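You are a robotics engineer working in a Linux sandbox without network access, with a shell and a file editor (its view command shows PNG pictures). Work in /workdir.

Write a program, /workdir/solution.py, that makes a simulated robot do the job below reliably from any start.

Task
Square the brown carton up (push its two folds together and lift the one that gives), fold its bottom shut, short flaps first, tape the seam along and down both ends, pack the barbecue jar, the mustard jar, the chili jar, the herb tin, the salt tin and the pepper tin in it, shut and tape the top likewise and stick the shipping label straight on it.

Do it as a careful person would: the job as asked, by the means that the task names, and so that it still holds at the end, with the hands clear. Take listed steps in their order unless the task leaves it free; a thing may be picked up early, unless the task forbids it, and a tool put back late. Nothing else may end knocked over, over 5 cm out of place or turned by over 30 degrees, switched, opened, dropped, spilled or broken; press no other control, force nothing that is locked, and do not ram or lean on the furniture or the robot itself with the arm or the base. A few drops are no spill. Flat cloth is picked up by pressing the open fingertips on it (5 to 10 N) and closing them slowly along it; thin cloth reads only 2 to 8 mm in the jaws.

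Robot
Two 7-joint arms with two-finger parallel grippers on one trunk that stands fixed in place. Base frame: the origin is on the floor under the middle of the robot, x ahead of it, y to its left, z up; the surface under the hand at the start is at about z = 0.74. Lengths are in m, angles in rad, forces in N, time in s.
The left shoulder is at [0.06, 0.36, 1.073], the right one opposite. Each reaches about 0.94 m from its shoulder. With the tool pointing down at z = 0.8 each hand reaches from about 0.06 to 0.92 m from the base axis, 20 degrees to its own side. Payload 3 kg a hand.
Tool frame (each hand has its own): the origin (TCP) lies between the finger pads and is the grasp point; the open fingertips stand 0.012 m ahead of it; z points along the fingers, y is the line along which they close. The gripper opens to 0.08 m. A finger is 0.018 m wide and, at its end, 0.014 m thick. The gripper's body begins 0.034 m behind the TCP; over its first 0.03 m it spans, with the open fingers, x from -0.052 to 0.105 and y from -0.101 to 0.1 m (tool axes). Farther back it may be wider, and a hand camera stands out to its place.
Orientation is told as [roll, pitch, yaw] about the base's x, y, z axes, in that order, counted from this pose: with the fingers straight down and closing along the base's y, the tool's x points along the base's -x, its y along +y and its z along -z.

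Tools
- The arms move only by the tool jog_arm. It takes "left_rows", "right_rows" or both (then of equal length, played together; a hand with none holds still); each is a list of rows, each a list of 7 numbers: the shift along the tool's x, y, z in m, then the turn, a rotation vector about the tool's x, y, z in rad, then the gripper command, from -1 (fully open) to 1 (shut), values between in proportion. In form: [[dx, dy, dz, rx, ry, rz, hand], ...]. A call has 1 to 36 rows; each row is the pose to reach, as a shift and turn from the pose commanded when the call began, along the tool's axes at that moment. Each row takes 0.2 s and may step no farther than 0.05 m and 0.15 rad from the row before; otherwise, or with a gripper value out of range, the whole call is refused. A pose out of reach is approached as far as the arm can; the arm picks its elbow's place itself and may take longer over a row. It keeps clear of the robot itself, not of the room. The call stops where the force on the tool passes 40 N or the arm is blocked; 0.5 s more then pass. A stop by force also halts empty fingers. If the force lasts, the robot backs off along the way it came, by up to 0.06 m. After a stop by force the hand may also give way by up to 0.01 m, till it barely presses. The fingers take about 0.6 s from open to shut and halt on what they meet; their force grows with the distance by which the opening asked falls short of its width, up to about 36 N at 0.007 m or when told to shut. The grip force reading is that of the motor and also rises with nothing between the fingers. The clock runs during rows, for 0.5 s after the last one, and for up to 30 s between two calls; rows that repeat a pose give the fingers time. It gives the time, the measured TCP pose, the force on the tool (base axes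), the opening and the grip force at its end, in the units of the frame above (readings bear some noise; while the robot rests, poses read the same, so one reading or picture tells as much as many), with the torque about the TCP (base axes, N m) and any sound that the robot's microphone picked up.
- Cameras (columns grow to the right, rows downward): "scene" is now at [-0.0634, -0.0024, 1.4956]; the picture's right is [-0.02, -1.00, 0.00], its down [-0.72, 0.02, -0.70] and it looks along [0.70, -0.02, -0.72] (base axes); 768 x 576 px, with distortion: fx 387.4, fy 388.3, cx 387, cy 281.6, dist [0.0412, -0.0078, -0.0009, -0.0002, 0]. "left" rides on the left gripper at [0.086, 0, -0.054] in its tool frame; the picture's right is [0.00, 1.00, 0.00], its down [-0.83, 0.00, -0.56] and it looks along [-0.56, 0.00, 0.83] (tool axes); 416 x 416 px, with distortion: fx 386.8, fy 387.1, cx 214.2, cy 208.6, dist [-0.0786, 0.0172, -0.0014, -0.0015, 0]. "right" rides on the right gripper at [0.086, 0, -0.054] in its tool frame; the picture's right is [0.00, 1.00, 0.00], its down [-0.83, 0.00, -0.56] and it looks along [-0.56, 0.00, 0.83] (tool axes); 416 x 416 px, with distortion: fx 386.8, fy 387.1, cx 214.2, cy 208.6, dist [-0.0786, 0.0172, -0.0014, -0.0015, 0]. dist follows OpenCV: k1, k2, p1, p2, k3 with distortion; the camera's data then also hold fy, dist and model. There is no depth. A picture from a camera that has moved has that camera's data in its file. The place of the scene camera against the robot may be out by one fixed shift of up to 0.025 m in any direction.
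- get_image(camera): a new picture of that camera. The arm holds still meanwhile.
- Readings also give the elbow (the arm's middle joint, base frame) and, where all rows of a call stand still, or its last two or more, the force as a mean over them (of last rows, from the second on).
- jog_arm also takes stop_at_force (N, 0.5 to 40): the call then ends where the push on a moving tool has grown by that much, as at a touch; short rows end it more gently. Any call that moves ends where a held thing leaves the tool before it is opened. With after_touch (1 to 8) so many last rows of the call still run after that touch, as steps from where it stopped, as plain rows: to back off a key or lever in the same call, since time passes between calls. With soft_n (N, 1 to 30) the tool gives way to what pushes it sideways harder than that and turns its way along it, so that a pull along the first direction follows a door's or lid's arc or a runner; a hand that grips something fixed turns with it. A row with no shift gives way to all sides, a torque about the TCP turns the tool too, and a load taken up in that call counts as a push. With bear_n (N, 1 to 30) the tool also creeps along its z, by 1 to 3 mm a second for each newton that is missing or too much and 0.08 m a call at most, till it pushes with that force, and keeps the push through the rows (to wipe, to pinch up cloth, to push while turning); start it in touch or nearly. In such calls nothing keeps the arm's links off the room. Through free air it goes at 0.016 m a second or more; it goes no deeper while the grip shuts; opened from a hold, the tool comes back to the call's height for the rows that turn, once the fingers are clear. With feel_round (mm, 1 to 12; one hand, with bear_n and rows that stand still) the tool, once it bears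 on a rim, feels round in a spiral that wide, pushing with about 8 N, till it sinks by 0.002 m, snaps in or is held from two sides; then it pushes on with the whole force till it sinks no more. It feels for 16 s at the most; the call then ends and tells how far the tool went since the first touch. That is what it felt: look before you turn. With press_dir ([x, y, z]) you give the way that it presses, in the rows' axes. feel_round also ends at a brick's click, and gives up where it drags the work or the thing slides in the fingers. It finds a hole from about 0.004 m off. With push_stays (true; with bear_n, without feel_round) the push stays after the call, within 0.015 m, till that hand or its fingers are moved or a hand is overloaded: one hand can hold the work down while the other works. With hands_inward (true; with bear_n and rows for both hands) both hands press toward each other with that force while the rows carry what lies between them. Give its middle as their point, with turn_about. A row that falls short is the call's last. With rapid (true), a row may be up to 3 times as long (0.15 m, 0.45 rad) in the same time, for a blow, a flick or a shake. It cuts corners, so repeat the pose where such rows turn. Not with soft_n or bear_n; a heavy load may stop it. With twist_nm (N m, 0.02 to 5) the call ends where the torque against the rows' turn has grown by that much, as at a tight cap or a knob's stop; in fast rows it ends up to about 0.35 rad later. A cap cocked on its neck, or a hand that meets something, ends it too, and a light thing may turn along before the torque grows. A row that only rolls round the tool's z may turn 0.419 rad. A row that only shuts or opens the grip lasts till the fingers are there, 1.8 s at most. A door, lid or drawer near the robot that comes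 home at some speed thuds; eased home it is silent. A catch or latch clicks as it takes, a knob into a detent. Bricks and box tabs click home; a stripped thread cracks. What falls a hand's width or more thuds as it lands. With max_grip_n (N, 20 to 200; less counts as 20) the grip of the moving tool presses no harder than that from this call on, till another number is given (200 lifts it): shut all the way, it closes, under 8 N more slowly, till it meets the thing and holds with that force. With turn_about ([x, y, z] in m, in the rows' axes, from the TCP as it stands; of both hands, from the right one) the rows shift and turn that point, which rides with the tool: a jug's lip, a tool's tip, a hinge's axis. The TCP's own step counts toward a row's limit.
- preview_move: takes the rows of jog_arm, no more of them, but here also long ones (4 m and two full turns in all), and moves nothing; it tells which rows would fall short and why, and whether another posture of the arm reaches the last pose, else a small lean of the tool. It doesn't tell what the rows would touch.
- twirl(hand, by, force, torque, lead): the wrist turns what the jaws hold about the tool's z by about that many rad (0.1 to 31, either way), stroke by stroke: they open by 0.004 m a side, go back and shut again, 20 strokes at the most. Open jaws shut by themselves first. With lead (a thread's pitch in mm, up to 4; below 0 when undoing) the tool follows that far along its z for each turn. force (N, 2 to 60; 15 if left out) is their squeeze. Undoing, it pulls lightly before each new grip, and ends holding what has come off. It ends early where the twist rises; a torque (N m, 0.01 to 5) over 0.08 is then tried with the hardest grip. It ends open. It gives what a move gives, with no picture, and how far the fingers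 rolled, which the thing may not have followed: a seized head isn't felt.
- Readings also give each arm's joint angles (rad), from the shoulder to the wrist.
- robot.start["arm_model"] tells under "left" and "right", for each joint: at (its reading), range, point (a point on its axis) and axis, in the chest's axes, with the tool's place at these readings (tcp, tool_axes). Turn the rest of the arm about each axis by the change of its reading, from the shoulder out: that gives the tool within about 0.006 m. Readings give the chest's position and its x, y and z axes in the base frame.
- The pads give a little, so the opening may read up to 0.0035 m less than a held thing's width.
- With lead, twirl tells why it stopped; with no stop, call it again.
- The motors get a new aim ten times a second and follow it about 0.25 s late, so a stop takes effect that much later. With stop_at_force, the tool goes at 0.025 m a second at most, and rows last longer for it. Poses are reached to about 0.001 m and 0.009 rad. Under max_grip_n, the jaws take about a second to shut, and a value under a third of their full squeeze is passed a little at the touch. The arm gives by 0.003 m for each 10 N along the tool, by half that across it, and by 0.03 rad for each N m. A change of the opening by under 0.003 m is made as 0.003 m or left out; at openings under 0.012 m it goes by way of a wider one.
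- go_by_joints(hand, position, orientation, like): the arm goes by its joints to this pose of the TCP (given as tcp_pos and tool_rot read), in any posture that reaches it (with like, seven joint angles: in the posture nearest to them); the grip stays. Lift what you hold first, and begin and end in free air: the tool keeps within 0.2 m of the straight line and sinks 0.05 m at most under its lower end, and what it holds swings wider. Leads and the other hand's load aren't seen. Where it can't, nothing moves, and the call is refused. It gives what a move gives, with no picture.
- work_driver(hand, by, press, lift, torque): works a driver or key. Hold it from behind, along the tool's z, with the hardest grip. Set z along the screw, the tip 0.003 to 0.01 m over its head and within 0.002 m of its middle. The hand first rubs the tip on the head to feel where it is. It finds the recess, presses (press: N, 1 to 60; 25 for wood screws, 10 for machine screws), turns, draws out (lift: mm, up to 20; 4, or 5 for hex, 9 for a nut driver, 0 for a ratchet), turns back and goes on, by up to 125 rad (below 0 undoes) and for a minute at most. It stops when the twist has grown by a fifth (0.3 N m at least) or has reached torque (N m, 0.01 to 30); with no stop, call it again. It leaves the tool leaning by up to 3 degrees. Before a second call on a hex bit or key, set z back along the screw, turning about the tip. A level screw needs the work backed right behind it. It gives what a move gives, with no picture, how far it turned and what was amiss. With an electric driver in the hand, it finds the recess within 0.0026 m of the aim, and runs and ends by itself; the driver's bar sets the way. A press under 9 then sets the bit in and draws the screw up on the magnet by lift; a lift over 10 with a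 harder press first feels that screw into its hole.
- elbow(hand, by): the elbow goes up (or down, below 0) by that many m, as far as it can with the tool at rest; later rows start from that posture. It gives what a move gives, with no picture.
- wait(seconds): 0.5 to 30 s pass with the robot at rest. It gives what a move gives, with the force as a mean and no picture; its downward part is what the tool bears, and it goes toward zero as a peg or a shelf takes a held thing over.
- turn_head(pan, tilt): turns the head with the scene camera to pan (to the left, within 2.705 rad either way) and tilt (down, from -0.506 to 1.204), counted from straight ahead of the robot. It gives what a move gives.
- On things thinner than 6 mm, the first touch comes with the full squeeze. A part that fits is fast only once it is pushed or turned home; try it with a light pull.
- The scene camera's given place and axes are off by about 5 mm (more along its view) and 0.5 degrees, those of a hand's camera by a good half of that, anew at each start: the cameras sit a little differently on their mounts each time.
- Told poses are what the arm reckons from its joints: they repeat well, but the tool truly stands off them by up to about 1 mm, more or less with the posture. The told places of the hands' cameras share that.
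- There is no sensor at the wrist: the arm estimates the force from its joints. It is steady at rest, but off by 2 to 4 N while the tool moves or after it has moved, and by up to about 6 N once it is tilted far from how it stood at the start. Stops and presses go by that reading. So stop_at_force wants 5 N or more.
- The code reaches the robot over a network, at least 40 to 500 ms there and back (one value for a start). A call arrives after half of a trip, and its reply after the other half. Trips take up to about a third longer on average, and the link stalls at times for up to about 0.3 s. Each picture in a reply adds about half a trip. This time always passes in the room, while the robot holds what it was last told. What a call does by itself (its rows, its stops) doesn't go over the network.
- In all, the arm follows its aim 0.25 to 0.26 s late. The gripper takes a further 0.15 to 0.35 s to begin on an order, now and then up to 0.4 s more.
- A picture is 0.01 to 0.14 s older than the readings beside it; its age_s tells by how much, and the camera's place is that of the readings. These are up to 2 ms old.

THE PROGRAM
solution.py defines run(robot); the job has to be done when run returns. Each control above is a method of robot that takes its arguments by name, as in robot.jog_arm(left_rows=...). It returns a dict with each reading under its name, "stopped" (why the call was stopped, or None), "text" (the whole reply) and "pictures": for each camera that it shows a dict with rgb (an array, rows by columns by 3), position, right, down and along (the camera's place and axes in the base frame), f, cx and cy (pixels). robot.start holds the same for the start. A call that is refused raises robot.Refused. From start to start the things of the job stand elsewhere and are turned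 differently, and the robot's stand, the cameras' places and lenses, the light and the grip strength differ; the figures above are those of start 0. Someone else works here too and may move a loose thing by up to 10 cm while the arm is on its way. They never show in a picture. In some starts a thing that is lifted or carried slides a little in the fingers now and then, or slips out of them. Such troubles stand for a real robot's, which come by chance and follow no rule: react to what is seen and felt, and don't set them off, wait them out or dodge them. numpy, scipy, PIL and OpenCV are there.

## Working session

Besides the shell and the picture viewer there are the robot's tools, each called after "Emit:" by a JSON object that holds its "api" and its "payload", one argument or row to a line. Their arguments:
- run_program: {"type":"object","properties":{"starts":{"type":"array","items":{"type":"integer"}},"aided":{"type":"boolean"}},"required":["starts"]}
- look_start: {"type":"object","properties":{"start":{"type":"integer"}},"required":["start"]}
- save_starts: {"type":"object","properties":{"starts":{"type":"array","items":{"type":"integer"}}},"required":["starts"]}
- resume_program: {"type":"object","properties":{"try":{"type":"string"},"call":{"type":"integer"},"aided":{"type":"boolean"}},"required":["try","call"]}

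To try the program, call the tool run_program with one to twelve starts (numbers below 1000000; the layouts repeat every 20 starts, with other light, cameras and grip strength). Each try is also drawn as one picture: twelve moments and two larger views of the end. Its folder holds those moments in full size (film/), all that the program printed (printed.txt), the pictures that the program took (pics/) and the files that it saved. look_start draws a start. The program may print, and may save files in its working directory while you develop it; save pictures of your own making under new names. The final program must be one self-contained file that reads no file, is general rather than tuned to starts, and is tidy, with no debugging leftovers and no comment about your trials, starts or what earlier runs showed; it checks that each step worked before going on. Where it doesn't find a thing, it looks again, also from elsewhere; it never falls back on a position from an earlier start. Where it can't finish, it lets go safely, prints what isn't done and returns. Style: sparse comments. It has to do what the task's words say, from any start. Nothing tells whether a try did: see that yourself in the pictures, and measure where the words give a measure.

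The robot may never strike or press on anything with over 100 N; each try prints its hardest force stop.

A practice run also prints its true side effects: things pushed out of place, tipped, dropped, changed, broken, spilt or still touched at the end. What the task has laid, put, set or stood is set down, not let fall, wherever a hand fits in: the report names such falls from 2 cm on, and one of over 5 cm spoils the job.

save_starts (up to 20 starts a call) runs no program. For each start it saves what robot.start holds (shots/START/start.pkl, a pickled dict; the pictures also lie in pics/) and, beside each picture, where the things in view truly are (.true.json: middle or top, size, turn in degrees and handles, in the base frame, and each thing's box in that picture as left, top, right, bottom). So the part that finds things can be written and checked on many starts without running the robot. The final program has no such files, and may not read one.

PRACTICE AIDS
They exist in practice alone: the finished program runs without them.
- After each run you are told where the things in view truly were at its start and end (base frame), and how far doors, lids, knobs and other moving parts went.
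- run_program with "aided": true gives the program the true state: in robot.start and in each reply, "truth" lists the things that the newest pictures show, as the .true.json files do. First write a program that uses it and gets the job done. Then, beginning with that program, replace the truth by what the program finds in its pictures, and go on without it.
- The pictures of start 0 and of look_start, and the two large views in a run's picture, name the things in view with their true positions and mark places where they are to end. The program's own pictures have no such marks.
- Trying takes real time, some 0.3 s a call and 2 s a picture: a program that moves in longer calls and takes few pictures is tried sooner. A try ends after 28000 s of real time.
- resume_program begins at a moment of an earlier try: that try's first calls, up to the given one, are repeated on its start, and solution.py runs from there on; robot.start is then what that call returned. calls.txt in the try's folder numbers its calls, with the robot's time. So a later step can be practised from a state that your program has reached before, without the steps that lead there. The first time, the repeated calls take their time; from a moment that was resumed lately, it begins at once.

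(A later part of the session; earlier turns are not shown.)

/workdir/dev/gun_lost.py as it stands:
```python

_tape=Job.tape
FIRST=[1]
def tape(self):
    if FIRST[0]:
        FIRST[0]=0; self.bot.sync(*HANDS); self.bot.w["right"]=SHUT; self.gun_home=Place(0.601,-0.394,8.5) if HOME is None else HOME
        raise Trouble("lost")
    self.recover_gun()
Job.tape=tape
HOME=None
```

```bash
cd /workdir && cat src/35_tape.py; sed -n 1,330p src/40_job.py
```

```text
class TapeRun:
    """One strip: up the far wall, back along the seam and down the near wall.

    A key is (s, z, rise, force, facing): the roller's place, the handle's rise, the push and the degrees by
    which the pressed face's normal is turned from up. The faces are placed by the force that they give."""

    END = HALF_L + CARD
    TAIL = 0.046

    def __init__(self, bot, box):
        self.bot, self.box = bot, box
        self.proud = {90: 0.0, 0: 0.0, -90: 0.0}
        self.key = self.free = self.width = None

    def normal(self, facing):
        return Z * cos(facing) + self.box.d * sin(facing)

    def give(self, rise, facing):
        lever = np.cross(gun_pose(self.box, 0, 0, rise)[0] - self.box.at(), self.normal(facing))
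        return 0.0004 + 0.0004 * abs(sin(facing)) + 0.03 * norm(lever) ** 2

    def pose(self, s, z, rise, force, facing):
        s += np.interp(s, [-0.1, 0.1], [-self.proud[-90], self.proud[90]])
        return moved(gun_pose(self.box, s, z + self.proud[0], rise), -self.normal(facing) * force * self.give(rise, facing))

    def roll(self, *keys):
        self.bot.play({"right": [self.pose(*k) for k in blend([self.key, *keys], (0.008, 0.006, 3, 2, 23))]})
        self.key = keys[-1]

    def felt(self):
        return (self.bot.force("right") - self.free) @ self.normal(self.key[4])

    def pried(self):
        return self.bot.width("right") - self.width

    def push(self, more):
        _, _, rise, _, facing = self.key
        self.proud[facing] -= np.clip(more * self.give(rise, facing), -0.005, 0.005)
        self.roll(self.key)

    def settle(self, slack=1.8):
        """To the key's force, or to less where the handle pries the grip open."""
        eased = False
        for _ in range(7):
            lack = (self.key[3] if self.pried() < 0.0003 else 6) - self.felt()
            if abs(lack) < slack or (lack > 0 and self.pried() > 0.0015):
                return
            if eased and lack > 0:  # friction makes the reading jump when the arm turns back
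                return self.push(0.5 * lack)
            self.push(0.8 * lack)
            eased = lack < 0
        raise Trouble("the roller doesn't find the carton")

    def catch(self):
        """Pushes harder till the tape is heard to take."""
        for _ in range(9):
            if self.bot.heard("rip") or self.pried() > 0.0005 or self.felt() > 8:
                return
            self.push(1.2)
        raise Trouble("the roller doesn't find the carton")

    def start(self):
        bot, wall = self.bot, self.END + ROLLER_R
        self.key = (wall + 0.012, -self.TAIL, 88, 0, 90)
        bot.travel(right=self.pose(wall + 0.012, 0.03, 85, 0, 90))
        bot.settle("right", 0.0, 1)  # turns the shoulder out of the handle's way
        bot.go(right=self.pose(*self.key), step=0.02)
        self.free, self.width, bot.sounds = bot.force("right"), bot.width("right"), ""
        self.roll((wall, -self.TAIL, 90, 5, 90))
        self.catch()
        if self.pried() < 0.0003 and self.felt() < 7:
            self.push(1.2)
        self.roll((wall, -0.018, 90, 5, 90))
        self.catch()
        self.roll((wall, -0.002, 90, 5, 90), (wall - 0.01, ROLLER_R + 0.002, 88, 0, 45), (self.END - 0.009, ROLLER_R + 0.002, 84, 0, 0))
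        self.free = np.r_[self.free[:2], min(self.free[2], bot.force("right")[2])]
        self.roll((self.END - 0.009, ROLLER_R, 84, 8, 0))
        self.settle()
        self.roll((self.END - 0.03, ROLLER_R, 80, 8, 0))
        self.settle()
        if not bot.heard("rip"):
            raise Trouble("the tape doesn't take")

    def along(self):
        for s, rise in ((0.085, 58), (0.02, 48), (-0.05, 44), (0.015 - self.END, 42)):
            self.roll((s, ROLLER_R, rise, 8, 0))
            self.settle()

    def finish(self):
        """The roller comes off the edge before it presses again; it would wedge on it otherwise."""
        bot, wall = self.bot, -self.END - ROLLER_R
        self.roll((-self.END, ROLLER_R, 38, 8, 0), (wall - 0.003, 0.002, 30, 0, -45), (wall - 0.006, -0.012, 25, 0, -90))
        self.free = bot.force("right")
        for z, force in ((-0.012, 6), (-0.03, 6.5), (-self.TAIL, 6.5)):
            self.roll((wall, z, 23, force, -90))
            self.settle()
        bot.heard("snap")
        for rise in (46, 52, 57, 62):
            self.roll((wall, -self.TAIL, rise, 5, -90))
            if bot.heard("snap"):
                break


class Job:
    """Every step looks first and can be taken up again after a trouble."""

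    GRASP_DEPTH = 0.005
    HOVER = TABLE + 0.22

    def __init__(self, robot):
        self.bot = Bot(robot)
        self.eyes = Eyes(self.bot)
        self.shoulder = {h: arm.point[1, :2] for h, arm in self.bot.arm.items()}
        self.items, self.packed = {}, []
        self.table = self.leaflet = self.flat = self.site = self.box = self.gun = self.gun_home = self.label = None
        self.held, self.has_label, self.gun_dropped = None, False, False

    def steps(self):
        return [("find the things", self.find_things),
                ("clear the work place", self.clear_site),
                ("square the carton up", self.square),
                ("stand the carton on its head", self.stand_up),
                ("turn the carton to the work place", self.line_up),
                ("fold the bottom shut", self.shut),
                ("tape the bottom", self.tape),
                ("put the tape gun back", self.tidy_gun),
                ("turn the carton upright", self.flip),
                ("open the top flaps", self.open_top),
                *(("pack the " + name, partial(self.pack, name)) for name in ITEMS),
                ("fold the top shut", self.shut),
                ("tape the top", self.tape),
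                ("put the tape gun back again", self.tidy_gun),
                ("stick the label on", self.stick_label),
                ("take the hands away", self.park)]

    def tried(self, name, action):
        try:
            action()
            return True
        except (Trouble, self.bot.robot.Refused) as trouble:
            print("%s: %s" % (name, trouble))
            return False

    def attempt(self, name, step):
        for _ in range(4):
            if self.tried(name, step):
                return True
            if not any(self.tried("let go", self.let_go) for _ in range(3)):
                break
        return False

    def let_go(self):
        """Puts down what the hands hold and lifts them clear."""
        bot = self.bot
        bot.sync(*HANDS)
        if self.held and bot.width("left") > 0.04:
            p, R = self.held
            bot.rise(p[2] + 0.18, ["left"])
            bot.travel((p + Z * 0.18, R))
            self.set_down(p, R)
        self.held = None
        carried = self.gun_home and bot.w["right"] == SHUT
        armed = carried and bot.width("right") > 0.014 and not self.gun_dropped
        if carried and not armed:
            self.gun, self.gun_dropped = Place(*bot.p["right"][:2], self.gun.heading), True
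        hands = ["left"] if armed else HANDS
        bot.go(**{h: [(None, None, min(bot.width(h) + 0.02, OPEN))] * 2 for h in (["left"] if self.has_label else hands)})
        bot.shift(**{h: (Z - bot.R[h][:, 2]) * 0.03 for h in hands}, step=0.02, may_stop=True)
        bot.rise(TABLE + 0.3, hands)
        if armed:
            self.return_gun()

    # Finding things

    def park(self, hands=HANDS):
        self.bot.rise(1.06, hands)
        self.bot.travel(**{h: (vec(0.3, 0, 1.13) + OUTWARD[h] * 0.5, down()) for h in hands})

    def seek(self, what, guess, stand, cameras, see, close=0.04):
        """Looks from a stand over the thing till it is where it was expected; else from higher up, then with the head."""
        for _ in range(4):
            stand(guess)
            found = see(self.eyes.look(*cameras), guess)
            if found and found.gap(guess) < close:
                return found
            if not found:
                self.bot.shift(**{h: Z * 0.12 for h in cameras}, may_stop=True)
                found = see(self.eyes.look(*cameras), guess)
            if not found:
                self.park(cameras)
                found = see(self.eyes.look("scene"), guess)
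            guess = found or guess
        raise Trouble("can't find " + what)

    def survey(self, what, see):
        """With the head, turned another way each time that it sees nothing."""
        for pan, tilt in ((0, 0.85), (0.3, 0.95), (-0.3, 0.95)):
            self.bot.call("turn_head", pan=pan, tilt=tilt)
            found = see(self.eyes.look("scene"))
            if found:
                return found
        raise Trouble("can't find " + what)

    def find_things(self):
        eyes = self.eyes
        self.park()
        self.flat = self.survey("the carton", lambda views: eyes.flat(views, Place(0.52, 0)))
        self.find_flat()
        self.park()
        views = [eyes.gauged_scene(self.flat)]

        def find(what, see):
            return see(views) or self.survey(what, see)

        table = self.table = find("the table", lambda v: eyes.table(v, Place(self.flat.x - 0.2, self.flat.y - 0.05)))
        self.gun = find("the tape gun", lambda v: eyes.gun(v, Place(*table.at(0.25, -0.3)[:2]), 0.3))
        self.leaflet = find("the leaflet", lambda v: eyes.leaflet(v, Place(*table.at(0.5)[:2])))
        self.label = find("the label", lambda v: eyes.label(v, Place(*self.gun.at(0.03, -0.19)[:2]), reach=0.2))
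        self.items = {name: find("the " + name, lambda v: eyes.item(v, name, self.item_spots())).xy for name in ITEMS}

        x = float(np.clip(min(max(table.x + 0.16, 0.52), self.leaflet.x - 0.225), 0.46, 0.57))
        y = float(np.clip(self.flat.y, np.interp(x, [0.46, 0.51, 0.54, 0.57], [0.0, -0.05, -0.06, -0.03]), 0.02))
        self.site = Place(x, y, np.interp(x, [0.46, 0.5, 0.57], [35, 34.5, 23 - 50 * y]))  # where both arms reach every side

    def find_flat(self):
        def stand(flat):
            self.bot.rise(1.0)
            self.bot.travel(*((vec(flat.x - 0.15, flat.y + s * 0.14, 1.07), down(), OPEN) for s in (1, -1)))

        self.flat = self.seek("the flat carton", self.flat, stand, HANDS, self.eyes.flat, 0.06)

    def stand_over(self, box, lateral=0.165, up=0.216):
        if box.heading > 60:
            box, up = Place(box.x, box.y, 0, box.top), up + 0.06
        self.bot.rise(box.at(z=up - 0.1)[2])
        self.bot.travel(*((box.at(0, s * lateral, up), axes(-Z, s * box.side), OPEN) for s in (1, -1)))

    def stand_beside(self, box, hand="right"):
        out = box.side * OUTWARD[hand][1]
        self.bot.rise(box.at(z=0.1)[2], [hand])
        self.bot.travel(**{hand: (box.at(z=0.2) + out * 0.27, axes(-Z * cos(12) - out * sin(12), out), OPEN)})

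    def find_tube(self):
        self.box = self.seek("the squared carton", self.box, partial(self.stand_over, lateral=0.2, up=0.36), HANDS, self.eyes.tube)

    def find_box(self, flaps=None, hand=None):
        box = Place(*self.box.key(), self.box.top, self.box.flaps if flaps is None else flaps)
        stand, cameras = (partial(self.stand_beside, hand=hand), [hand]) if hand else (self.stand_over, HANDS)
        self.box = self.seek("the carton", box, stand, cameras, self.eyes.box)

    def find_gun(self):
        def stand(gun):
            self.bot.rise(self.HOVER, ["right"])
            self.bot.travel(right=(gun.at(-0.02, 0, 0.25), down(gun.heading), 0.06))

        self.gun = self.seek("the tape gun", self.gun, stand, ["right"], self.eyes.gun)

    def find_dropped_gun(self):
        def stand(gun):
            self.bot.rise(TABLE + 0.33, ["right"])
            self.bot.travel(right=(gun.at(0.03, 0, 0.33) - X * 0.12, down(), 0.06))

        self.gun = self.seek("the tape gun", self.gun, stand, ["right"], self.eyes.dropped_gun)

    def find_label(self):
        def stand(label):
            self.bot.rise(self.HOVER, ["right"])
            self.bot.travel(right=(label.at(-0.04, 0, FEEDER + 0.18), down(label.heading), 0.06))

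        self.label = self.seek("the label", self.label, stand, ["right"], self.eyes.label)

    def item_spots(self):
        spots = self.table.world(lattice(np.arange(0, TABLE_DEPTH, 0.005), np.arange(-0.3, TABLE_HALF, 0.005), [0]))[:, :2]
        return spots[self.gun.local(spots)[1] > 0.1]

    def find_item(self, name, leans):
        """Also notes where its neighbours are."""
        spots = self.item_spots()

        def see(views, _):
            for other in set(self.items) - {name, *self.packed}:
                found = self.eyes.item(views, other, spots[np.linalg.norm(spots - self.items[other], axis=1) < 0.13])
                if found and views[0].on_hand:
                    self.items[other] = found.xy
            return self.eyes.item(views, name, spots)

        self.items[name] = self.seek("the " + name, Place(*self.items[name]), lambda place: self.hover(name, place.xy, leans),
                                     ["left"], see).xy

    # Jars and tins

    def drag_path(self):
        """The flat carton goes clear of the gun first, then straight and level with the work place."""
        y = max(self.flat.y, self.gun.at(0.071, 0.03)[1] + 0.054 + FOLD + 0.07)
        keys = [self.flat.key(), (self.flat.x, y, self.flat.heading), (self.site.x, y, 0)]
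        return [self.flat] + [Place(*k) for k in blend(keys, (0.012, 0.012, 3))]

    def in_the_way(self, p, spare=0.0):
        """Whether an item at p (or at each of them) would be hit by the carton or by a hand that works on it."""
        s, l = self.site.local(p)
        hit = (np.hypot(s, l) < 0.275 + spare) | ((abs(s) < 0.08 + spare) & (abs(l) < 0.35 + spare))
        if self.box is None:
            for flat in self.drag_path():
                s, l = flat.local(p)
                hit |= np.hypot(np.maximum(abs(s) - 0.134, 0), np.maximum(abs(l) - FOLD, 0)) < 0.042 + spare
            hit |= (abs(s) < 0.14 + spare) & (abs(l) < FOLD + 0.10 + spare)
            hit |= (abs(s) < 0.06 + spare) & (abs(l) < FOLD + 0.175 + spare)
        return hit

    def others(self, name):
        return np.array([p for n, p in self.items.items() if n != name and n not in self.packed]).reshape(-1, 2)

    def free_spot(self, name):
        spots = self.table.world(lattice(np.arange(0.06, TABLE_DEPTH - 0.1, 0.01), np.arange(0, TABLE_HALF - 0.06, 0.01), [0]))[:, :2]
        reach = np.linalg.norm(spots - self.shoulder["left"], axis=1)
        s, l = self.leaflet.local(spots)
        spots = spots[(reach > 0.35) & (reach < 0.74) & ((s < -0.07) | (l > 0.29)) & ~self.in_the_way(spots, 0.012)]
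        room = np.linalg.norm(spots[:, None] - self.others(name), axis=2).min(axis=1, initial=1.0)
        if not (room > 0.08).any():
            raise Trouble("no room to set the %s aside" % name)
        cost = np.linalg.norm(spots - self.items[name], axis=1) + 5 * np.maximum(0.1 - room, 0) + (room <= 0.08)
        return spots[np.argmin(cost)]

    def grasp_point(self, name, p):
        return np.r_[p, TABLE + ITEMS[name] - self.GRASP_DEPTH]

    def room(self, points, carton=(0.2, 0.165), name=None):
        """How far the points keep from the things on the table, but for the named one; carton holds its half sizes."""
        z = points[..., 2] - TABLE
        s, l = self.leaflet.local(points)
        gaps = [np.maximum(0.577 * z - s, abs(l) - 0.21) - 0.012]
        s, l = self.label.local(points)
        gaps.append(np.max([abs(s - 0.026) - 0.06, abs(l) - 0.06, z - FEEDER], axis=0))
        if self.box:
            s, l = self.box.local(points)
            gaps.append(np.maximum(abs(s) - carton[0], abs(l) - carton[1]))
        for other in set(self.items) - {name, *self.packed}:
            aside = np.linalg.norm(points[..., :2] - self.items[other], axis=-1) - 0.026
            gaps.append(np.hypot(np.maximum(aside, 0), np.maximum(z - ITEMS[other], 0)))
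        return np.min(gaps)

    def grasp(self, name, p, leans, like=-50):
        """How much room the hand lacks at an item at p, and the yaw and lean at which it lacks least."""
        shoulder = self.shoulder["left"]

        def lack(yaw, lean):
            R = down(yaw) @ turn(Y, -lean)
            reach = norm(p - 0.21 * R[:2, 2] - shoulder)
            room = self.room(self.grasp_point(name, p) + HAND_POINTS @ R.T, name=name)
            return max(0.008 - room, 0) + max(0.325 - reach, reach - 0.78, 0)

        options = [(lack(yaw, lean), yaw, lean) for yaw in bearing(p - shoulder) + np.arange(-170, 81, 10) for lean in leans]
        return min(options, key=lambda o: 2e4 * o[0] + abs(o[1] - like) + 5 * abs(o[2]))

    def hover(self, name, p, leans):
        _, yaw, lean = self.grasp(name, p, leans)
        self.bot.rise(self.HOVER, ["left"])
        self.bot.travel((np.r_[p, self.HOVER], down(yaw) @ turn(Y, -lean), 0.076))
        return yaw, lean

    def pick(self, name, leans):
        bot = self.bot
        yaw, lean = self.hover(name, self.items[name], leans)
        p = self.grasp_point(name, self.items[name])
        bot.go(p + Z * 0.04)
        if not self.eyes.item(self.eyes.look("left"), name, lattice(about(p[0], 0.008, 0.002), about(p[1], 0.008, 0.002))):
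            raise Trouble("the %s has moved" % name)
        bot.go(p, stop_at_force=10)
        bot.grip(SHUT)
        if not 0.043 < bot.width("left") < 0.056:
            raise Trouble("missed the " + name)
        self.held = p, bot.R["left"]
        return yaw, lean

    def set_down(self, p, R):
        """Lowers what the left hand holds till it stands, and lets go."""
        bot = self.bot
        bot.go((p + Z * 0.018, R), step=0.03)
        bot.go(p - Z * 0.003, step=0.003, stop_at_force=6, may_stop=True)
        bot.grip(max(bot.width("left"), 0.049) + 0.009)
        self.held = None
        bot.go([bot.p["left"] + Z * 0.02 - R[:, 1] * R[2, 1] * 0.02, np.r_[p[:2] - R[:2, 2] * 0.03, self.HOVER]])

    def set_aside(self, name):
        leans = range(-25, 26, 5)
        self.find_item(name, leans)
        spot = self.free_spot(name)
        yaw, lean = self.pick(name, leans)
        start = self.bot.p["left"]
        R = down(self.grasp(name, spot, [lean], yaw)[1]) @ turn(Y, -lean)
        way = start[:2] + np.linspace(0, 1, 30)[:, None] * (spot - start[:2])
        crowded = np.linalg.norm(way[:, None] - self.others(name), axis=2).min(initial=1.0) < 0.1
        lift = Z * (0.09 if crowded else 0.025)
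        end = np.r_[spot, start[2]]
        self.bot.go([start + lift] * 2 + [(end + lift, R)] * 2, step=0.03)
        self.items[name] = spot
        self.set_down(end, R)

    def awkward(self, name):
        return self.grasp(name, self.items[name], [packing_lean(name)])[0] > 0.004

    def clear_site(self):
        for name in sorted(self.items, key=lambda n: -self.items[n][1]):
            if self.in_the_way(self.items[name]) or self.awkward(name):
                self.set_aside(name)

    def is_packed(self, name):
        """Whether the left hand's camera sees it standing in the carton."""
        inside = self.box.world(lattice(about(0, 0.099, 0.003), about(0, 0.063, 0.003), [0]))[:, :2]
        return self.eyes.item(self.eyes.look("left"), name, inside, 0.006) is not None

    def pack(self, name):
        bot, leans = self.bot, [packing_lean(name)]
        self.stand_beside(self.box)
        self.find_item(name, leans)
        if self.awkward(name):
            self.set_aside(name)
            self.find_item(name, leans)
        self.pick(name, leans)
        self.find_box(hand="right")
        p, R = packing(self.box, name, self.GRASP_DEPTH)
        high = TABLE + 0.17 + ITEMS[name]
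        bot.rise(high, ["left"])
        bot.travel((np.r_[p[:2], high], R))
        self.set_down(p, R)
        if not self.is_packed(name):
            raise Trouble("it doesn't stand in the carton")
        self.packed.append(name)

    # The carton
```

```bash
cd /workdir && sed -n 331,790p src/40_job.py; cat src/90_run.py
```

```text
    def drag(self):
        bot, path = self.bot, self.drag_path()
        if path[0].gap(path[-1]) < 0.01 and abs(path[0].heading) < 4:
            return
        left, right = ([(flat.at(0, s * 0.11, z + 0.009), axes(-Z, s * flat.side), 0.03) for flat in path]
                       for s, z in ((1, 0.0107), (-1, 0.0137)))
        bot.travel(raised(left[0], 0.16), raised(right[0], 0.16))
        bot.go(raised(left[0], 0.012), raised(right[0], 0.012))
        bot.go([left[0]] * 2 + left, [right[0]] * 2 + right, step=0.006)
        self.flat = path[-1]
        self.find_flat()
        if self.flat.gap(path[-1]) > 0.025 or abs(self.flat.heading) > 8:
            raise Trouble("the carton didn't come along")

    def square(self):
        bot, self.box = self.bot, None
        self.find_flat()
        self.drag()
        flat = self.flat

        def sweep(degrees, press):
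            bot.play({"right": [squaring(flat, deg, press)[1] for deg in degrees]})

        left, right = squaring(flat, 2, firm=0.7)
        outside = moved(left, flat.side * 0.022), moved(right, -flat.side * 0.022)
        bot.travel(*(raised(pose, 0.16) for pose in outside))
        bot.go(*(raised(pose, 0.02) for pose in outside))
        bot.go(*outside, step=0.01)
        bot.go(left, right, step=0.003)
        squeeze = (bot.force("left") - bot.force("right")) @ flat.side / 2
        if squeeze < 12:
            raise Trouble("the hands didn't meet the carton's folds")
        firm = min(0.7 + (32 - squeeze) / 40, 1.2)
        rising = [squaring(flat, deg, firm=firm) for deg in np.r_[2, 2, 2, 3.5:14:1.5, 16:107:3]]
        bot.play(dict(zip(HANDS, zip(*rising))))
        bot.go(right=squaring(flat, 107, 0.005)[1], step=0.002)
        p = bot.p["left"]
        bot.go([p + flat.side * 0.03 + Z * 0.02, p + flat.side * 0.07 + Z * 0.1,
                (p + flat.side * 0.22 + Z * 0.24, down(-45))])
        sweep(np.r_[110:134:3], 0.005)
        bot.wait(28)  # the creases need time to take the bend
        sweep(np.r_[131:99:-3], 0.001)
        sweep(np.r_[98:87:-3], -0.004)
        p = bot.p["right"]
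        bot.go(right=[p - flat.side * 0.05 + Z * 0.03, p - flat.side * 0.08 + Z * 0.1], step=0.015)
        self.box = Place(*flat.at(0, FOLD - 0.11 - HALF_L)[:2], flat.heading)
        self.find_tube()

    def move_box(self, start, end, headings, half, rolls=(0, 0), height=None, w=0.07):
        """Pinches the carton at start and leaves it with the pinch at end; it is rolled at that height or, with none, slid."""
        bot, tilt = self.bot, 12
        wide, tight = half + 0.022, half - 0.007

        def key(k, gap, up=0.0, z=None):
            p = (start, end)[k]
            return (*p[:2], p[2] + up if z is None else TABLE + z, headings[k], gap, rolls[k])

        def carry(step, *keys):
            rows = [pinching(k[:3], -Place(0, 0, k[3]).side, k[4], k[5], tilt, w) for k in blend(keys, (step, step, step, 3, 0.004, 6))]
            bot.play(dict(zip(HANDS, zip(*rows))))

        beside = pinching(start, -Place(0, 0, headings[0]).side, wide, rolls[0], tilt, w)
        bot.travel(*(raised(pose, 0.2) for pose in beside))
        bot.elbows_up()
        bot.go(*beside)
        carry(0.02, key(0, wide), key(0, tight))
        if height:
            carry(0.012, key(0, tight), key(0, tight, 0.02), key(0, tight, z=height), key(1, tight, z=height))
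            bot.elbows_up()
            carry(0.012, key(1, tight, z=height), key(1, tight, 0.012))
            carry(0.003, key(1, tight, 0.012), key(1, tight, -0.002))
        else:
            carry(0.008, key(0, tight), key(1, tight))
        carry(0.02, key(1, tight, -0.002), key(1, wide))
        bot.shift(Z * 0.2, Z * 0.2)

    def stand_up(self):
        site, height = self.site, 0.135
        if not self.box.top:
            self.find_tube()
            tube, ahead = self.box, height - HALF_W - CARD
            self.move_box(tube.at(z=height), vec(site.x + ahead, site.y, TABLE + FLAP + CARD / 2 + WALL / 2),
                          (tube.heading, 0), HALF_L + CARD, (55, -35), 0.21, 0.05)
            self.box = Place(site.x, site.y, 90, UPTURNED, STANDING)
        self.find_box()

    def line_up(self):
        """By the two short flaps."""
        bot, site = self.bot, self.site

        def hold(box, w, up=0.0):
            return [(box.at(s * (HALF_L + CARD / 2), 0, 0.061 + up), axes(-Z, s * box.side), w) for s in (1, -1)]

        self.find_box()
        path = [Place(*k, UPTURNED, STANDING) for k in blend([self.box.key(), site.key()], (0.015, 0.015, 5))]
        bot.travel(*hold(self.box, 0.04, 0.08))
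        bot.go(*hold(self.box, 0.04), step=0.02)
        bot.grip(SHUT, SHUT)
        bot.play(dict(zip(HANDS, zip(*(hold(box, SHUT) for box in path)))))
        bot.grip(0.03, 0.03)
        self.box = path[-1]
        self.find_box()
        if self.box.gap(site) > 0.02 or abs(self.box.heading - site.heading) > 6:
            raise Trouble("the carton didn't come along")

    def flip(self):
        site, height = self.site, 0.104
        if self.box.top == UPTURNED:
            self.find_box()
            box = self.box
            self.move_box(box.at(z=height - box.top), site.at(z=UPTURNED - height), (box.heading, site.heading),
                          HALF_W + CARD, (180, 0), 0.2)
            self.box = Place(*site.key(), UPRIGHT, STANDING)
        self.find_box()

    def reseat(self):
        """Slides a carton that has been pushed away back to the work place."""
        box, site = self.box, self.site
        if box.gap(site) > 0.018 or abs(box.heading - site.heading) > 5:
            self.move_box(box.at(z=-0.025), site.at(z=box.top - 0.025), (box.heading, site.heading), HALF_W + CARD)
            self.box = Place(*site.key(), box.top, box.flaps)
            self.find_box()

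    # Flaps

    def flare(self, kind):
        bot = self.bot
        keys = [(12, 0.068, 12), (-60, 0.068, 0), (-108 if kind == "long" else -118, 0.06, 0)]
        arcs = [flap_arc(hinge, keys, inside=True) for hinge in hinges(self.box, kind)]
        bot.travel(*(raised(arc[0], 0.05) for arc in arcs))
        bot.go(*(arc[:1] + arc + arc[-1:] * 8 for arc in arcs), step=0.02)
        bot.go(*(raised(arc[-1], 0.12)[0] + n * 0.025 for arc, (_, n) in zip(arcs, hinges(self.box, kind))))

    def fold_short(self):
        bot, pair, end = self.bot, hinges(self.box, "short"), (104, 0.052, 15)
        arcs = [flap_arc(hinge, [(min(rest, 0) - 3, 0.066, 0), (10, 0.066, 5), (55, 0.062, 10), end])
                for hinge, rest in zip(pair, self.box.flaps[2:])]
        n = min(map(len, arcs))
        arcs = [[arc[k] for k in np.linspace(0, len(arc) - 1, n).round().astype(int)] for arc in arcs]
        outside = [moved(arc[0], -inward * 0.014) for arc, (_, inward) in zip(arcs, pair)]
        bot.travel(*(raised(pose, 0.05) for pose in outside))
        bot.go(*outside, step=0.02)
        bot.go(*arcs, step=0.02)
        bot.wait(10)
        bot.go(*(flap_arc(hinge, [end, (42, 0.062, 10)]) for hinge in pair))

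    def fold_long(self):
        """The left hand keeps the short flaps down until the right long flap lies on them."""
        bot, box = self.bot, self.box
        pair = hinges(box, "long")
        arcs = [closing(hinge, rest - 2, 90) for hinge, rest in zip(pair, box.flaps)]
        outside = [moved(arc[0], -inward * 0.025) for arc, (_, inward) in zip(arcs, pair)]
        if box.flaps[1] < 26:
            holder = [holding(box, deg) for deg in np.linspace(50, 93, 12)]
            bot.travel(raised(holder[0], 0.06), raised(outside[1], 0.07))
            bot.go(raised(holder[0], 0.015), outside[1], step=0.025)
            bot.go(holder, step=0.008)
            bot.go(right=arcs[1], step=0.015)
            bot.go([moved(holder[-1], Z * 0.075 + box.side * 0.015), raised(outside[0], 0.08), outside[0]])
        else:
            bot.travel(*(raised(pose, 0.08) for pose in outside))
            bot.go(outside[0], outside[1:] + arcs[1], step=0.015)
        bot.go(arcs[0], step=0.015)
        bot.wait(25)
        bot.go(*(closing(hinge, 90, 20) for hinge in pair))

    def expect(self, state, what):
        self.find_box(state)
        if np.any(abs(self.box.flaps - state) > (18, 18, 35, 35)):
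            raise Trouble("the flaps aren't " + what)

    def shut(self):
        self.find_box((*self.box.flaps[:2], *np.minimum(self.box.flaps[2:], TUCKED[2:])))
        if self.box.flaps[1] < 26:
            if max(self.box.flaps[:2]) > -42:
                self.flare("long")
                self.expect((*FLARED[:2], *self.box.flaps[2:]), "out of the way")
            if min(self.box.flaps[2:]) < 30:
                self.fold_short()
                self.expect(TUCKED, "tucked in")
        if min(self.box.flaps[:2]) < 26:
            self.fold_long()
            self.expect(FOLDED, "folded")

    def open_top(self):
        self.find_box()
        if max(self.box.flaps[:2]) > -42:
            self.flare("long")
            self.expect((*FLARED[:2], *self.box.flaps[2:]), "open")
        self.flare("short")
        self.expect(OPENED, "open")

    # Tape

    def grip_gun(self, height, lean):
        bot = self.bot
        bot.go(right=(*on_gun(self.gun, 0.074, lean), 0.06))
        bot.go(right=self.gun.at(z=height), stop_at_force=15)
        bot.grip(right=SHUT)
        if not 0.014 < bot.width("right") < 0.028:
            raise Trouble("missed the tape gun")
        self.gun_home = self.gun_home or self.gun

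    def slide_gun(self, to):
        """Moves the gun over the table by the top of its handle, where the hand passes over the label feeder."""
        bot, height = self.bot, FEEDER - 0.03
        self.grip_gun(height, 0)
        bot.go(right=on_gun(to, height, 0), step=0.008, angle=0.06)
        bot.grip(right=0.06)
        self.gun = to

    def feeder_overlap(self, gun):
        s, l = gun.local(self.label.world(lattice(about(0.026, 0.06, 0.01), about(0, 0.06, 0.01), [0])))
        return max(0.0, 0.11 + l[abs(s) < 0.045].max(initial=-1.0))

    def take_gun(self):
        self.find_label()
        self.find_gun()
        aside = self.feeder_overlap(self.gun)
        if aside:
            self.slide_gun(Place(*self.gun.at(0, aside)[:2], self.gun.heading))
            self.find_gun()
        self.grip_gun(GUN_MID, GUN_LEAN)
        self.bot.go(right=self.gun.at(z=self.box.top + 0.13), step=0.03)

    def lift_gun(self):
        """Off whichever face of the carton the roller is at."""
        bot, box = self.bot, self.box
        R = bot.R["right"] @ turn(Y, GUN_LEAN)
        roller = bot.p["right"] + R @ ROLLER
        (s, l), z = box.local(roller), roller[2] - box.at()[2]
        if abs(l) < HALF_W and z < 0.06:
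            rise = max(math.degrees(math.asin(min(R[2, 0], 1))), 52)
            s, z = (s, z + 0.015) if z > 0 else (0.15 if s > 0 else -0.16, z)
            bot.go(right=[gun_pose(box, s, z, rise), moved(gun_pose(box, s, 0.06, rise), -box.side * 0.05)], step=0.025)
        bot.rise(box.at(z=0.1)[2], ["right"])

    def return_gun(self):
        bot, home = self.bot, self.gun_home
        self.lift_gun()
        gun = self.gun = Place(*home.at(0, self.feeder_overlap(home))[:2], home.heading)
        bot.travel(right=on_gun(gun, self.box.top + 0.1))
        bot.go(right=gun.at(z=GUN_MID + 0.018))
        bot.go(right=gun.at(z=GUN_MID - 0.002), step=0.003, stop_at_force=8, may_stop=True)
        bot.grip(right=0.06)
        bot.go(right=gun.at(z=0.074))
        if gun.gap(home) > 0.015:
            self.slide_gun(home)

    def gun_room(self, points):
        return self.room(points, (HALF_L + CARD, HALF_W + CARD))

    def plan_fetch(self):
        """How far to drag a dropped gun till it can be lifted by the handle's end and carried home, and the hand's yaw there."""
        gun, shoulder = self.gun, self.shoulder["right"]
        outline = gun.world(GUN_POINTS * (1, -1 if gun.fallen else 1, 1))
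        share = np.linspace(0, 1, 10)[:, None]

        def lack(by, yaw):
            tail = gun.at(GUN_TAIL, 0, 0.026) + by
            reach = norm(tail[:2] - shoulder)
            return np.maximum([min(self.gun_room(outline), 0.01) - self.gun_room(outline + share[..., None] * by),
                               0.01 - self.gun_room(tail + HAND_POINTS @ down(yaw).T),
                               0.1 - self.gun_room(tail + share * (self.gun_home.at(0.1) - tail) + Z * 0.2),
                               0.08 - self.table.local(gun.at(0.07) + by)[0], reach - 0.74, 0.35 - reach,
                               abs(wrapped(yaw - bearing(tail[:2] - shoulder) - 57)) / 1000 - 0.145], 0).sum()

        options = [(by, gun.heading + k) for by in lattice(about(0, 0.3, 0.03), about(0, 0.3, 0.03), [0]) for k in (0, 180)]
        by, yaw = min(options, key=lambda o: 100 * lack(*o) + norm(o[0]))
        if lack(by, yaw) > 0.02:
            raise Trouble("the tape gun lies out of reach")
        return by, yaw

    def drag_gun(self, by):
        bot, top = self.bot, self.gun.at(0.068, 0, 0.056 + TIP)
        yaw = max(range(-70, 181, 10), key=lambda yaw: min(self.gun_room(top + HAND_POINTS @ down(yaw).T), 0.03) - abs(yaw) / 1e4)
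        bot.travel(right=(top + Z * 0.22, down(yaw), 0.02))
        bot.go(right=top + Z * 0.015)
        bot.go(right=top - Z * 0.01, step=0.004, stop_at_force=6, may_stop=True)
        bot.bear("right", 12)
        bot.shift(right=by - Z * 0.003, step=0.01, bear_n=12)
        self.gun = Place(*(self.gun.at() + by)[:2], self.gun.heading)

    def hang_gun(self, yaw):
        """Lifted by the handle's end, the gun swings down between the pads; it is then laid on its proper side."""
        bot, gun = self.bot, self.gun
        home = Place(*self.gun_home.at(0, self.feeder_overlap(self.gun_home))[:2], self.gun_home.heading)
        bot.travel(right=(gun.at(GUN_TAIL, 0, 0.27), down(yaw), 0.05))
        bot.go(right=gun.at(GUN_TAIL, 0, 0.06))
        bot.go(right=gun.at(GUN_TAIL, 0, 0.02 if gun.fallen else GUN_MID), stop_at_force=15)
        bot.grip(right=SHUT, max_grip_n=20)
        bot.go(right=gun.at(GUN_TAIL, 0, 0.38), step=0.015)
        if bot.width("right") < 0.014:
            raise Trouble("missed the tape gun")
        R = down(yaw + home.heading - gun.heading + 180 * gun.fallen)
        bot.travel(right=(home.at(0.1, 0, 0.38), R))
        bot.go(right=(home.at(0.1, 0, 0.31), turn(home.side, -40) @ R), angle=0.06)
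        bot.go(right=home.at(0.1, 0, 0.25), step=0.005, stop_at_force=5, may_stop=True)
        first = math.degrees(math.asin(min((bot.p["right"][2] - TABLE) / GUN_SPAN, 0.99)))
        head = home.at(0.1 + GUN_SPAN * cos(first))
        bot.go(right=[(head + GUN_SPAN * (Z * sin(up) - home.d * cos(up)), turn(home.side, -40 * up / first) @ R)
                      for up in np.linspace(first, 6, 24)] + [(home.at(GUN_TAIL, 0, GUN_MID), R)], step=0.015)
        bot.grip(right=0.05, max_grip_n=200)
        self.gun = home

    def recover_gun(self):
        """Brings back a gun that has tumbled out of the hand."""
        if self.gun_dropped:
            self.park(["left"])
            for _ in range(5):
                self.find_dropped_gun()
                gun, home = self.gun, self.gun_home
                if not gun.fallen and gun.gap(home) < 0.1 and abs(wrapped(gun.heading - home.heading)) < 35:
                    self.gun, self.gun_dropped = Place(gun.x, gun.y, wrapped(gun.heading)), False
                    return
                by, yaw = self.plan_fetch()
                if by.any():
                    self.drag_gun(by)
                else:
                    self.hang_gun(yaw)
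            raise Trouble("the tape gun doesn't come back")

    def tidy_gun(self):
        def astray():
            self.find_gun()
            return self.gun.gap(self.gun_home) > 0.025 or abs(self.gun.heading - self.gun_home.heading) > 12

        self.recover_gun()
        if self.gun_home and astray():
            self.take_gun()
            self.return_gun()
            if astray():
                raise Trouble("it isn't in its place")
        self.gun_home = None

    def press_seam(self):
        """Two fingers bring both long flaps down, closing with their arc so that they don't shove the box."""
        bot, box = self.bot, self.box
        rest = min(*box.flaps[:2], 80)
        r = float(np.clip((HALF_W + CARD * cos(rest) - 0.038) / sin(rest), 0.055, 0.072))
        arc = [(box.at(-0.07, 0, TIP + r * cos(deg) + CARD * (sin(deg) - 1)), axes(-Z, -box.d),
                2 * (HALF_W - r * sin(deg) + CARD * cos(deg))) for deg in np.linspace(rest, 93, 16)]
        bot.travel(raised(arc[0], 0.06))
        bot.go(raised(arc[0], 0.012), step=0.02)
        bot.go(arc[0], step=0.005)
        bot.play({"left": [(p, R, w) for (p, R, _), (_, _, w) in zip(arc, arc[1:] + arc[-1:])]})
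        bot.bear("left", 16, stays=True)

    def hold_box(self):
        """Beside the seam, out of the gun's way."""
        bot, box = self.bot, self.box
        pose = fingers(box.at(0, 0.06, 0.005), -box.side, 35, 0.075)
        bot.go([bot.p["left"] + Z * 0.03, moved(pose, Z * 0.06 + box.side * 0.05), raised(pose, 0.008)])
        bot.go(pose, step=0.004)
        bot.bear("left", 20, stays=True)

    def is_taped(self):
        """Along the seam and down both ends."""
        self.find_box()
        bot, box = self.bot, self.box
        if min(box.flaps) < 68:
            return False
        bot.travel(*((box.at(s * 0.2, 0, 0.13), axes(-Z, s * box.d)) for s in (1, -1)))
        parts = lattice(np.arange(0, 0.116, 0.005), [0], [0]), lattice([HALF_L + CARD], [0], about(-0.026, 0.016, 0.004))
        return all(self.eyes.taped(view, box, part * (s, 1, 1)) > 0.8 for view, s in zip(self.eyes.look(*HANDS), (1, -1)) for part in parts)

    def tape(self):
        bot = self.bot
        self.recover_gun()
        if self.is_taped():
            return
        self.reseat()
        self.stand_beside(self.box)
        self.press_seam()
        self.find_box(CLOSED, "right")
        self.take_gun()
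        strip = TapeRun(bot, self.box)
        strip.start()
        self.hold_box()
        strip.along()
        strip.finish()
        self.lift_gun()
        bot.shift(left=Z * 0.1 + self.box.side * 0.05)
        self.return_gun()
        if not self.is_taped():
            raise Trouble("the tape doesn't cover the seam and both ends")

    # Label

    def take_label(self):
        bot = self.bot
        self.find_label()
        label = self.label
        edge = label_pose(label.at(0.007 - LABEL_L / 2, 0, FEEDER + 0.011), label.heading, 42, 0.04)
        bot.travel(right=moved(edge, Z * 0.08 - label.d * 0.04))
        bot.go(right=[moved(edge, -label.d * 0.04)] * 2 + [edge], step=0.015)
        bot.go(right=[(None, None, w) for w in (0.03, 0.02, 0.01, SHUT, SHUT)])
        bot.go(right=[edge[0] + Z * z - label.d * back for z, back in ((0.02, 0.005), (0.06, 0.01), (0.2, 0.02))], step=0.01)
        view = self.eyes.view("right")
        if np.mean(view.read("dark", label.world(lattice(about(0.02, 0.03, 0.005), both(0.02), [FEEDER]))) < 0.3) > 0.6:
            raise Trouble("it stayed on the feeder")
        self.has_label = True

    def lay_label(self):
        """Its far end first; the left hand pins that while the right one slides off the near end."""
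        bot = self.bot
        self.find_box(hand="left")
        box = self.box
        far = box.at(LABEL_L / 2 + 0.008, -0.04)

        def laying(up, pitch, r=0.112):
            return label_pose(far + r * (Z * sin(up) - box.d * cos(up)) - Z * 0.001, box.heading, pitch, SHUT)

        pin = fingers(far - box.d * 0.02 + Z * 0.003, -box.d, 15)
        bot.repose("right", *raised(laying(66, 56), 0.08)[:2], -0.3)
        bot.travel(moved(pin, Z * 0.1 + box.d * 0.08 + box.side * 0.05))
        bot.go(right=raised(laying(66, 56), 0.02))
        bot.go(right=[laying(66, 56), laying(45, 56), laying(25, 56, 0.109)], step=0.008)
        bot.go(raised(pin, 0.015))
        bot.go(pin, step=0.005)
        bot.bear("left", 10, stays=True)
        bot.grip(right=0.012)
        self.has_label = False
        bot.shift(right=-box.d * 0.025, step=0.003)
        bot.shift(right=Z * 0.1 - box.d * 0.03 - box.side * 0.1)
        bot.travel(right=(vec(0.35, -0.45, 1.1), down()))
        bot.go(raised(pin, 0.015))

    def label_on_box(self):
        self.find_box()
        box = self.box
        label = self.eyes.label(self.eyes.look(*HANDS), Place(*box.at(0, -0.04)[:2], box.heading), UPRIGHT, 0.06)
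        return label if label and np.all(np.abs(box.local(label.xy)) < (HALF_L, HALF_W)) else None

    def press_label(self, label):
        dabs = []
        for s in about(0, 0.045, 0.015)[::-1]:
            pose = fingers(label.at(s, 0, UPRIGHT), -label.d, 0, 0.025)
            dabs += [raised(pose, z) for z in (0.008, -0.003, -0.003, 0.008)]
        self.bot.travel(raised(dabs[0], 0.08), (vec(0.35, -0.45, 1.1), down()))
        self.bot.go(raised(dabs[0], 0.01))
        self.bot.go(dabs, step=0.004)

    def stick_label(self):
        if not self.has_label and not self.label_on_box():
            self.take_label()
        if self.has_label:
            self.lay_label()
        self.press_label(Place(*self.box.at(0, -0.04)[:2], self.box.heading))
        label = self.label_on_box()
        if not label or abs(label.heading - self.box.heading) > 6:
            raise Trouble("it doesn't lie straight on the carton")


def run(robot):
    job = Job(robot)
    steps = job.steps()
    for k, (name, step) in enumerate(steps):
        if not job.attempt(name, step):
            print("Not done: " + ", ".join(name for name, _ in steps[k:]))
            return
```

```bash
cd /workdir && sed -i 's/Place(0.601,-0.394,8.5)/Place(0.597,-0.426,-7.2)/' dev/gun_lost.py && cat build.py && cat src/99_dev.py && cat tools/ed.py && sed -n 215,230p runs/076_start41/calls.txt | cut -c1-200; tail -5 runs/076_start41/printed.txt
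```

```text
#!/usr/bin/env python3
"""build.py [final] [-t] [-r RUN:STEP] [-l LAST] [-x extra.py]"""
import argparse,glob,pickle,py_compile
ap=argparse.ArgumentParser(); ap.add_argument('final',nargs='?'); ap.add_argument('-t',action='store_true'); ap.add_argument('-r'); ap.add_argument('-l',type=int,default=99); ap.add_argument('-x')
a=ap.parse_args()
src=''.join(open(f).read() for f in sorted(glob.glob('/workdir/src/[0-9]*.py')) if 'dev' not in f)
if not a.final:
    blob=None
    if a.r:
        r,i=a.r.split(':'); d=sorted(glob.glob('/workdir/runs/%s*'%r))[0]
        st=pickle.load(open(d+'/states.pkl','rb'))[int(i)]; blob=pickle.dumps(st); print('resume',d.split('/')[-1],'call',st['calls'])
    src+='\n\nTRUE_EYES=%r\nLAST=%d\nRESUME=%r\n'%(a.t,a.l,blob)+open('/workdir/src/99_dev.py').read()
    if a.x: src+=open(a.x).read()
open('/workdir/solution.py','w').write(src); py_compile.compile('/workdir/solution.py',doraise=True)


# ---- practice overlay ----
import pickle, traceback, types, copy
DEV = types.SimpleNamespace(calls=0, truth={}, log=[], shots=[], step="", f=None, scores=[], share=0)
np.set_printoptions(precision=3, suppress=True, linewidth=220)


def say(*a):
    DEV.f.write(" ".join(map(str, a)) + "\n"); DEV.f.flush()


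_call = Bot.call
def call(self, name, **kw):
    DEV.calls += 1
    rep = _call(self, name, **kw)
    if name == "get_image":
        for t in rep.get("truth") or []:
            DEV.truth[t["name"]] = dict(t, call=DEV.calls)
        pic = {k: v for k, v in rep["pictures"][kw["camera"]].items()}
        DEV.shots.append(dict(step=DEV.step, call=DEV.calls, cam=kw["camera"], pic=pic, truth=rep.get("truth"),
                              read={k: v for k, v in self.last.items() if k.startswith(("left_", "right_"))}))
        return rep
    fr = [f for f in traceback.extract_stack() if f.filename == __file__ or "solution" in f.filename]
    where = ">".join("%s:%d" % (f.name, f.lineno) for f in fr if f.name in Job.__dict__)[-40:]
    line = "%4d %6.1f %-40s" % (DEV.calls, self.last["clock"], where)
    for h in HANDS:
        if h + "_rows" in kw or kw.get("hand") == h or name == "wait":
            line += " | %s %s F%s w%.4f q%s" % (h[0], self.pos(h), np.round(self.force(h)).astype(int), self.width(h), np.round(self.joints(h), 1))
    extra = [l for l in rep["text"].splitlines() if not l.startswith(("left_", "right_", "clock", "chest", "head", "stops so far")) and "joints allow" not in l]
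    say(line.replace("  ", " "), *(" >> " + e[:170] for e in extra))
    return rep
Bot.call = call


def tr(name):
    return DEV.truth.get(name)


def true_flaps():
    return " ".join("%s=%g" % ("".join(w[0] for w in n.split()[2:]), t["now"]) for n, t in sorted(DEV.truth.items()) if "now" in t and DEV.calls - t["call"] < 2 and abs(t["now"]) > 1.5 and abs(t["now"] - 90) > 1.5)


def true_place(kind, guess, args):
    kind = kind.replace("dropped_", "")
    fresh = lambda n: tr(n) if tr(n) and DEV.calls - tr(n)["call"] < 2 else None
    t = fresh({"gun": "red tape gun", "label": "shipping label", "leaflet": "leaflet", "item": guess}.get(kind, "brown carton inside")) if kind != "table" else None
    if not t:
        return None
    if kind == "flat":
        h = t["yaw"] + 90; return Place(*Place(*t["top"][:2], h).at(0.045, -0.085)[:2], h)
    if kind == "tube":
        h = t["yaw"] + 90; return Place(*Place(*t["top"][:2], h).at(0.045)[:2], h)
    if kind == "box":
        return Place(*t["top"][:2], (t["yaw"] - guess.heading + 90) % 180 - 90 + guess.heading)
    if kind == "gun":
        return Place(*Place(*t["handles"][0][:2], t["yaw"]).at(0.0585)[:2], t["yaw"])
    if kind == "leaflet":
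        return Place(*Place(*t["centre"][:2], t["yaw"] + 90).at(-0.075)[:2], t["yaw"] + 90)
    return Place(*t["centre"][:2], t["yaw"] + 90 if kind == "label" else 0)


_search, _locate, _fit = search, locate, fit
def search(*a, **k):
    r = _search(*a, **k); DEV.scores.append("S%.2f" % r[1]); return r
def locate(*a, **k):
    r = _locate(*a, **k); DEV.scores.append("L%.2f" % r[1]); return r
def fit(*a, **k):
    r = _fit(*a, **k); DEV.share = r[1]; return r


def watch(kind):
    plain = getattr(Eyes, kind)
    def finder(self, views, guess, *a, **k):
        DEV.scores = []
        f = plain(self, views, guess, *a, **k)
        t = true_place(kind, guess, a)
        if DEV.shots:
            for s in DEV.shots[-len(views):]:
                s.update(what=kind, guess=guess if isinstance(guess, str) else (guess.key(), guess.top, guess.flaps), shifts=copy.deepcopy(self.shifts), white=dict(self.white))
        err = "" if not (f and t) else "err %d mm %.1f deg" % (f.gap(t) * 1000, (f.heading - t.heading + 90) % 180 - 90)
        bad = f and t and f.gap(t) > (0.005 if views[0].on_hand and kind != "tube" else 0.02)
        if f or kind != "item" or (t and len(a[0]) > 3000):
            say("   see", kind, guess if kind == "item" else "", np.array(f.key()) if f else "NONE", *DEV.scores[-2:], "%.2f" % DEV.share, err, "BAD" if bad else "",
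                *((np.round(f.flaps), "|", true_flaps()) if f and kind == "box" else ()),
                *((f and f.fallen, "|", {k: v for k, v in (tr("red tape gun") or {}).items() if k in ("centre", "yaw", "tilt", "call")}) if kind == "dropped_gun" else ()))
        return f
    setattr(Eyes, kind, finder)
for kind in ("table", "flat", "tube", "box", "gun", "dropped_gun", "label", "leaflet", "item"):
    watch(kind)

_taped = Eyes.taped
def taped(self, views, box, points):
    r = _taped(self, views, box, points); say("   see taped %.2f" % r); DEV.shots[-1]["what"] = DEV.shots[-2]["what"] = "tails"; return r
Eyes.taped = taped

_print = print
def print(*a, **k):
    if "file" not in k:
        say("!!", *a); a = (" ".join(map(str, a))[:150],)
    _print(*a, **k)


def freeze(job):
    def plain(o):
        return {k: (("Place", v.x, v.y, v.heading, v.top, v.flaps) if isinstance(v, Place) else v) for k, v in vars(o).items() if k not in ("bot", "eyes", "robot", "arm", "last")}
    return pickle.dumps(dict(job=plain(job), eyes=plain(job.eyes), bot=plain(job.bot), arm={h: vars(a) for h, a in job.bot.arm.items()}, truth=DEV.truth, calls=DEV.calls))


def thaw(job, blob):
    d = pickle.loads(blob)
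    for o, n in ((job, "job"), (job.eyes, "eyes"), (job.bot, "bot")):
        for k, v in d[n].items():
            if k == "shoulder":
                continue
            setattr(o, k, Place(*v[1:]) if isinstance(v, tuple) and len(v) == 6 and v[0] == "Place" else v)
    for h in HANDS:
        vars(job.bot.arm[h]).update(d["arm"][h])
    DEV.truth, DEV.calls = d["truth"], d["calls"]


def run(robot):
    DEV.f = open("log.txt", "w")
    if RESUME:
        robot.start.setdefault("arm_model", pickle.loads(RESUME)["model"])
        for k in ("chest position", "chest axes"):
            robot.start.setdefault(k, pickle.loads(RESUME)[k])
    job = Job(robot)
    states, first = {}, 0
    keep = {"model": robot.start["arm_model"], **{k: robot.start[k] for k in ("chest position", "chest axes")}}
    if RESUME:
        d = pickle.loads(RESUME); first = d["index"]; thaw(job, d["state"])
    try:
        for i, (name, step) in enumerate(job.steps()):
            if i < first:
                continue
            states[i] = dict(index=i, state=freeze(job), calls=DEV.calls, **keep)
            if i > LAST:
                break
            DEV.step = name; say("=== %d %s (after call %d)" % (i, name, DEV.calls))
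            if not job.attempt(name, step):
                raise Trouble("gave up")
        print("END", DEV.step)
    except Exception as e:
        say(traceback.format_exc()); print("FAILED in", DEV.step, repr(e)[:200])
        try:
            for c in ("scene", "left", "right"):
                job.bot.call("get_image", camera=c)
            say("   ", true_flaps())
        except Exception:
            pass
    pickle.dump(states, open("states.pkl", "wb"))
    for s in DEV.shots:
        s["pic"]["rgb"] = cv2.imencode(".png", np.asarray(s["pic"]["rgb"], np.uint8))[1].tobytes()
    pickle.dump(DEV.shots, open("shots.pkl", "wb"))
def sub(f,a,b):
    f='/workdir/src/'+{'B':'10_bot.py','P':'20_poses.py','J':'40_job.py','C':'00_base.py','E':'30_eyes.py','D':'99_dev.py','R':'90_run.py'}.get(f,f)
    s=open(f).read(); assert s.count(a)==1,(f,a,s.count(a)); open(f,'w').write(s.replace(a,b))
def span(f,a,b,new):
    f='/workdir/src/'+{'B':'10_bot.py','P':'20_poses.py','J':'40_job.py','C':'00_base.py','E':'30_eyes.py','D':'99_dev.py','R':'90_run.py'}.get(f,f)
    s=open(f).read(); assert s.count(a)==1,(f,a,s.count(a)); i=s.index(a); j=s.index(b,i+len(a)) if b else len(s); open(f,'w').write(s[:i]+new+s[j:])
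215 452.0 s jog_arm
216 453.9 s jog_arm
217 454.9 s jog_arm
218 456.0 s jog_arm
219 456.4 s get_image
220 458.5 s jog_arm
221 461.2 s jog_arm
222 463.2 s jog_arm
223 466.1 s jog_arm
224 469.9 s jog_arm
225 472.1 s jog_arm
226 473.9 s jog_arm
227 475.9 s jog_arm
228 478.7 s jog_arm
229 480.9 s go_by_joints
230 482.0 s jog_arm
END tape the bottom
```

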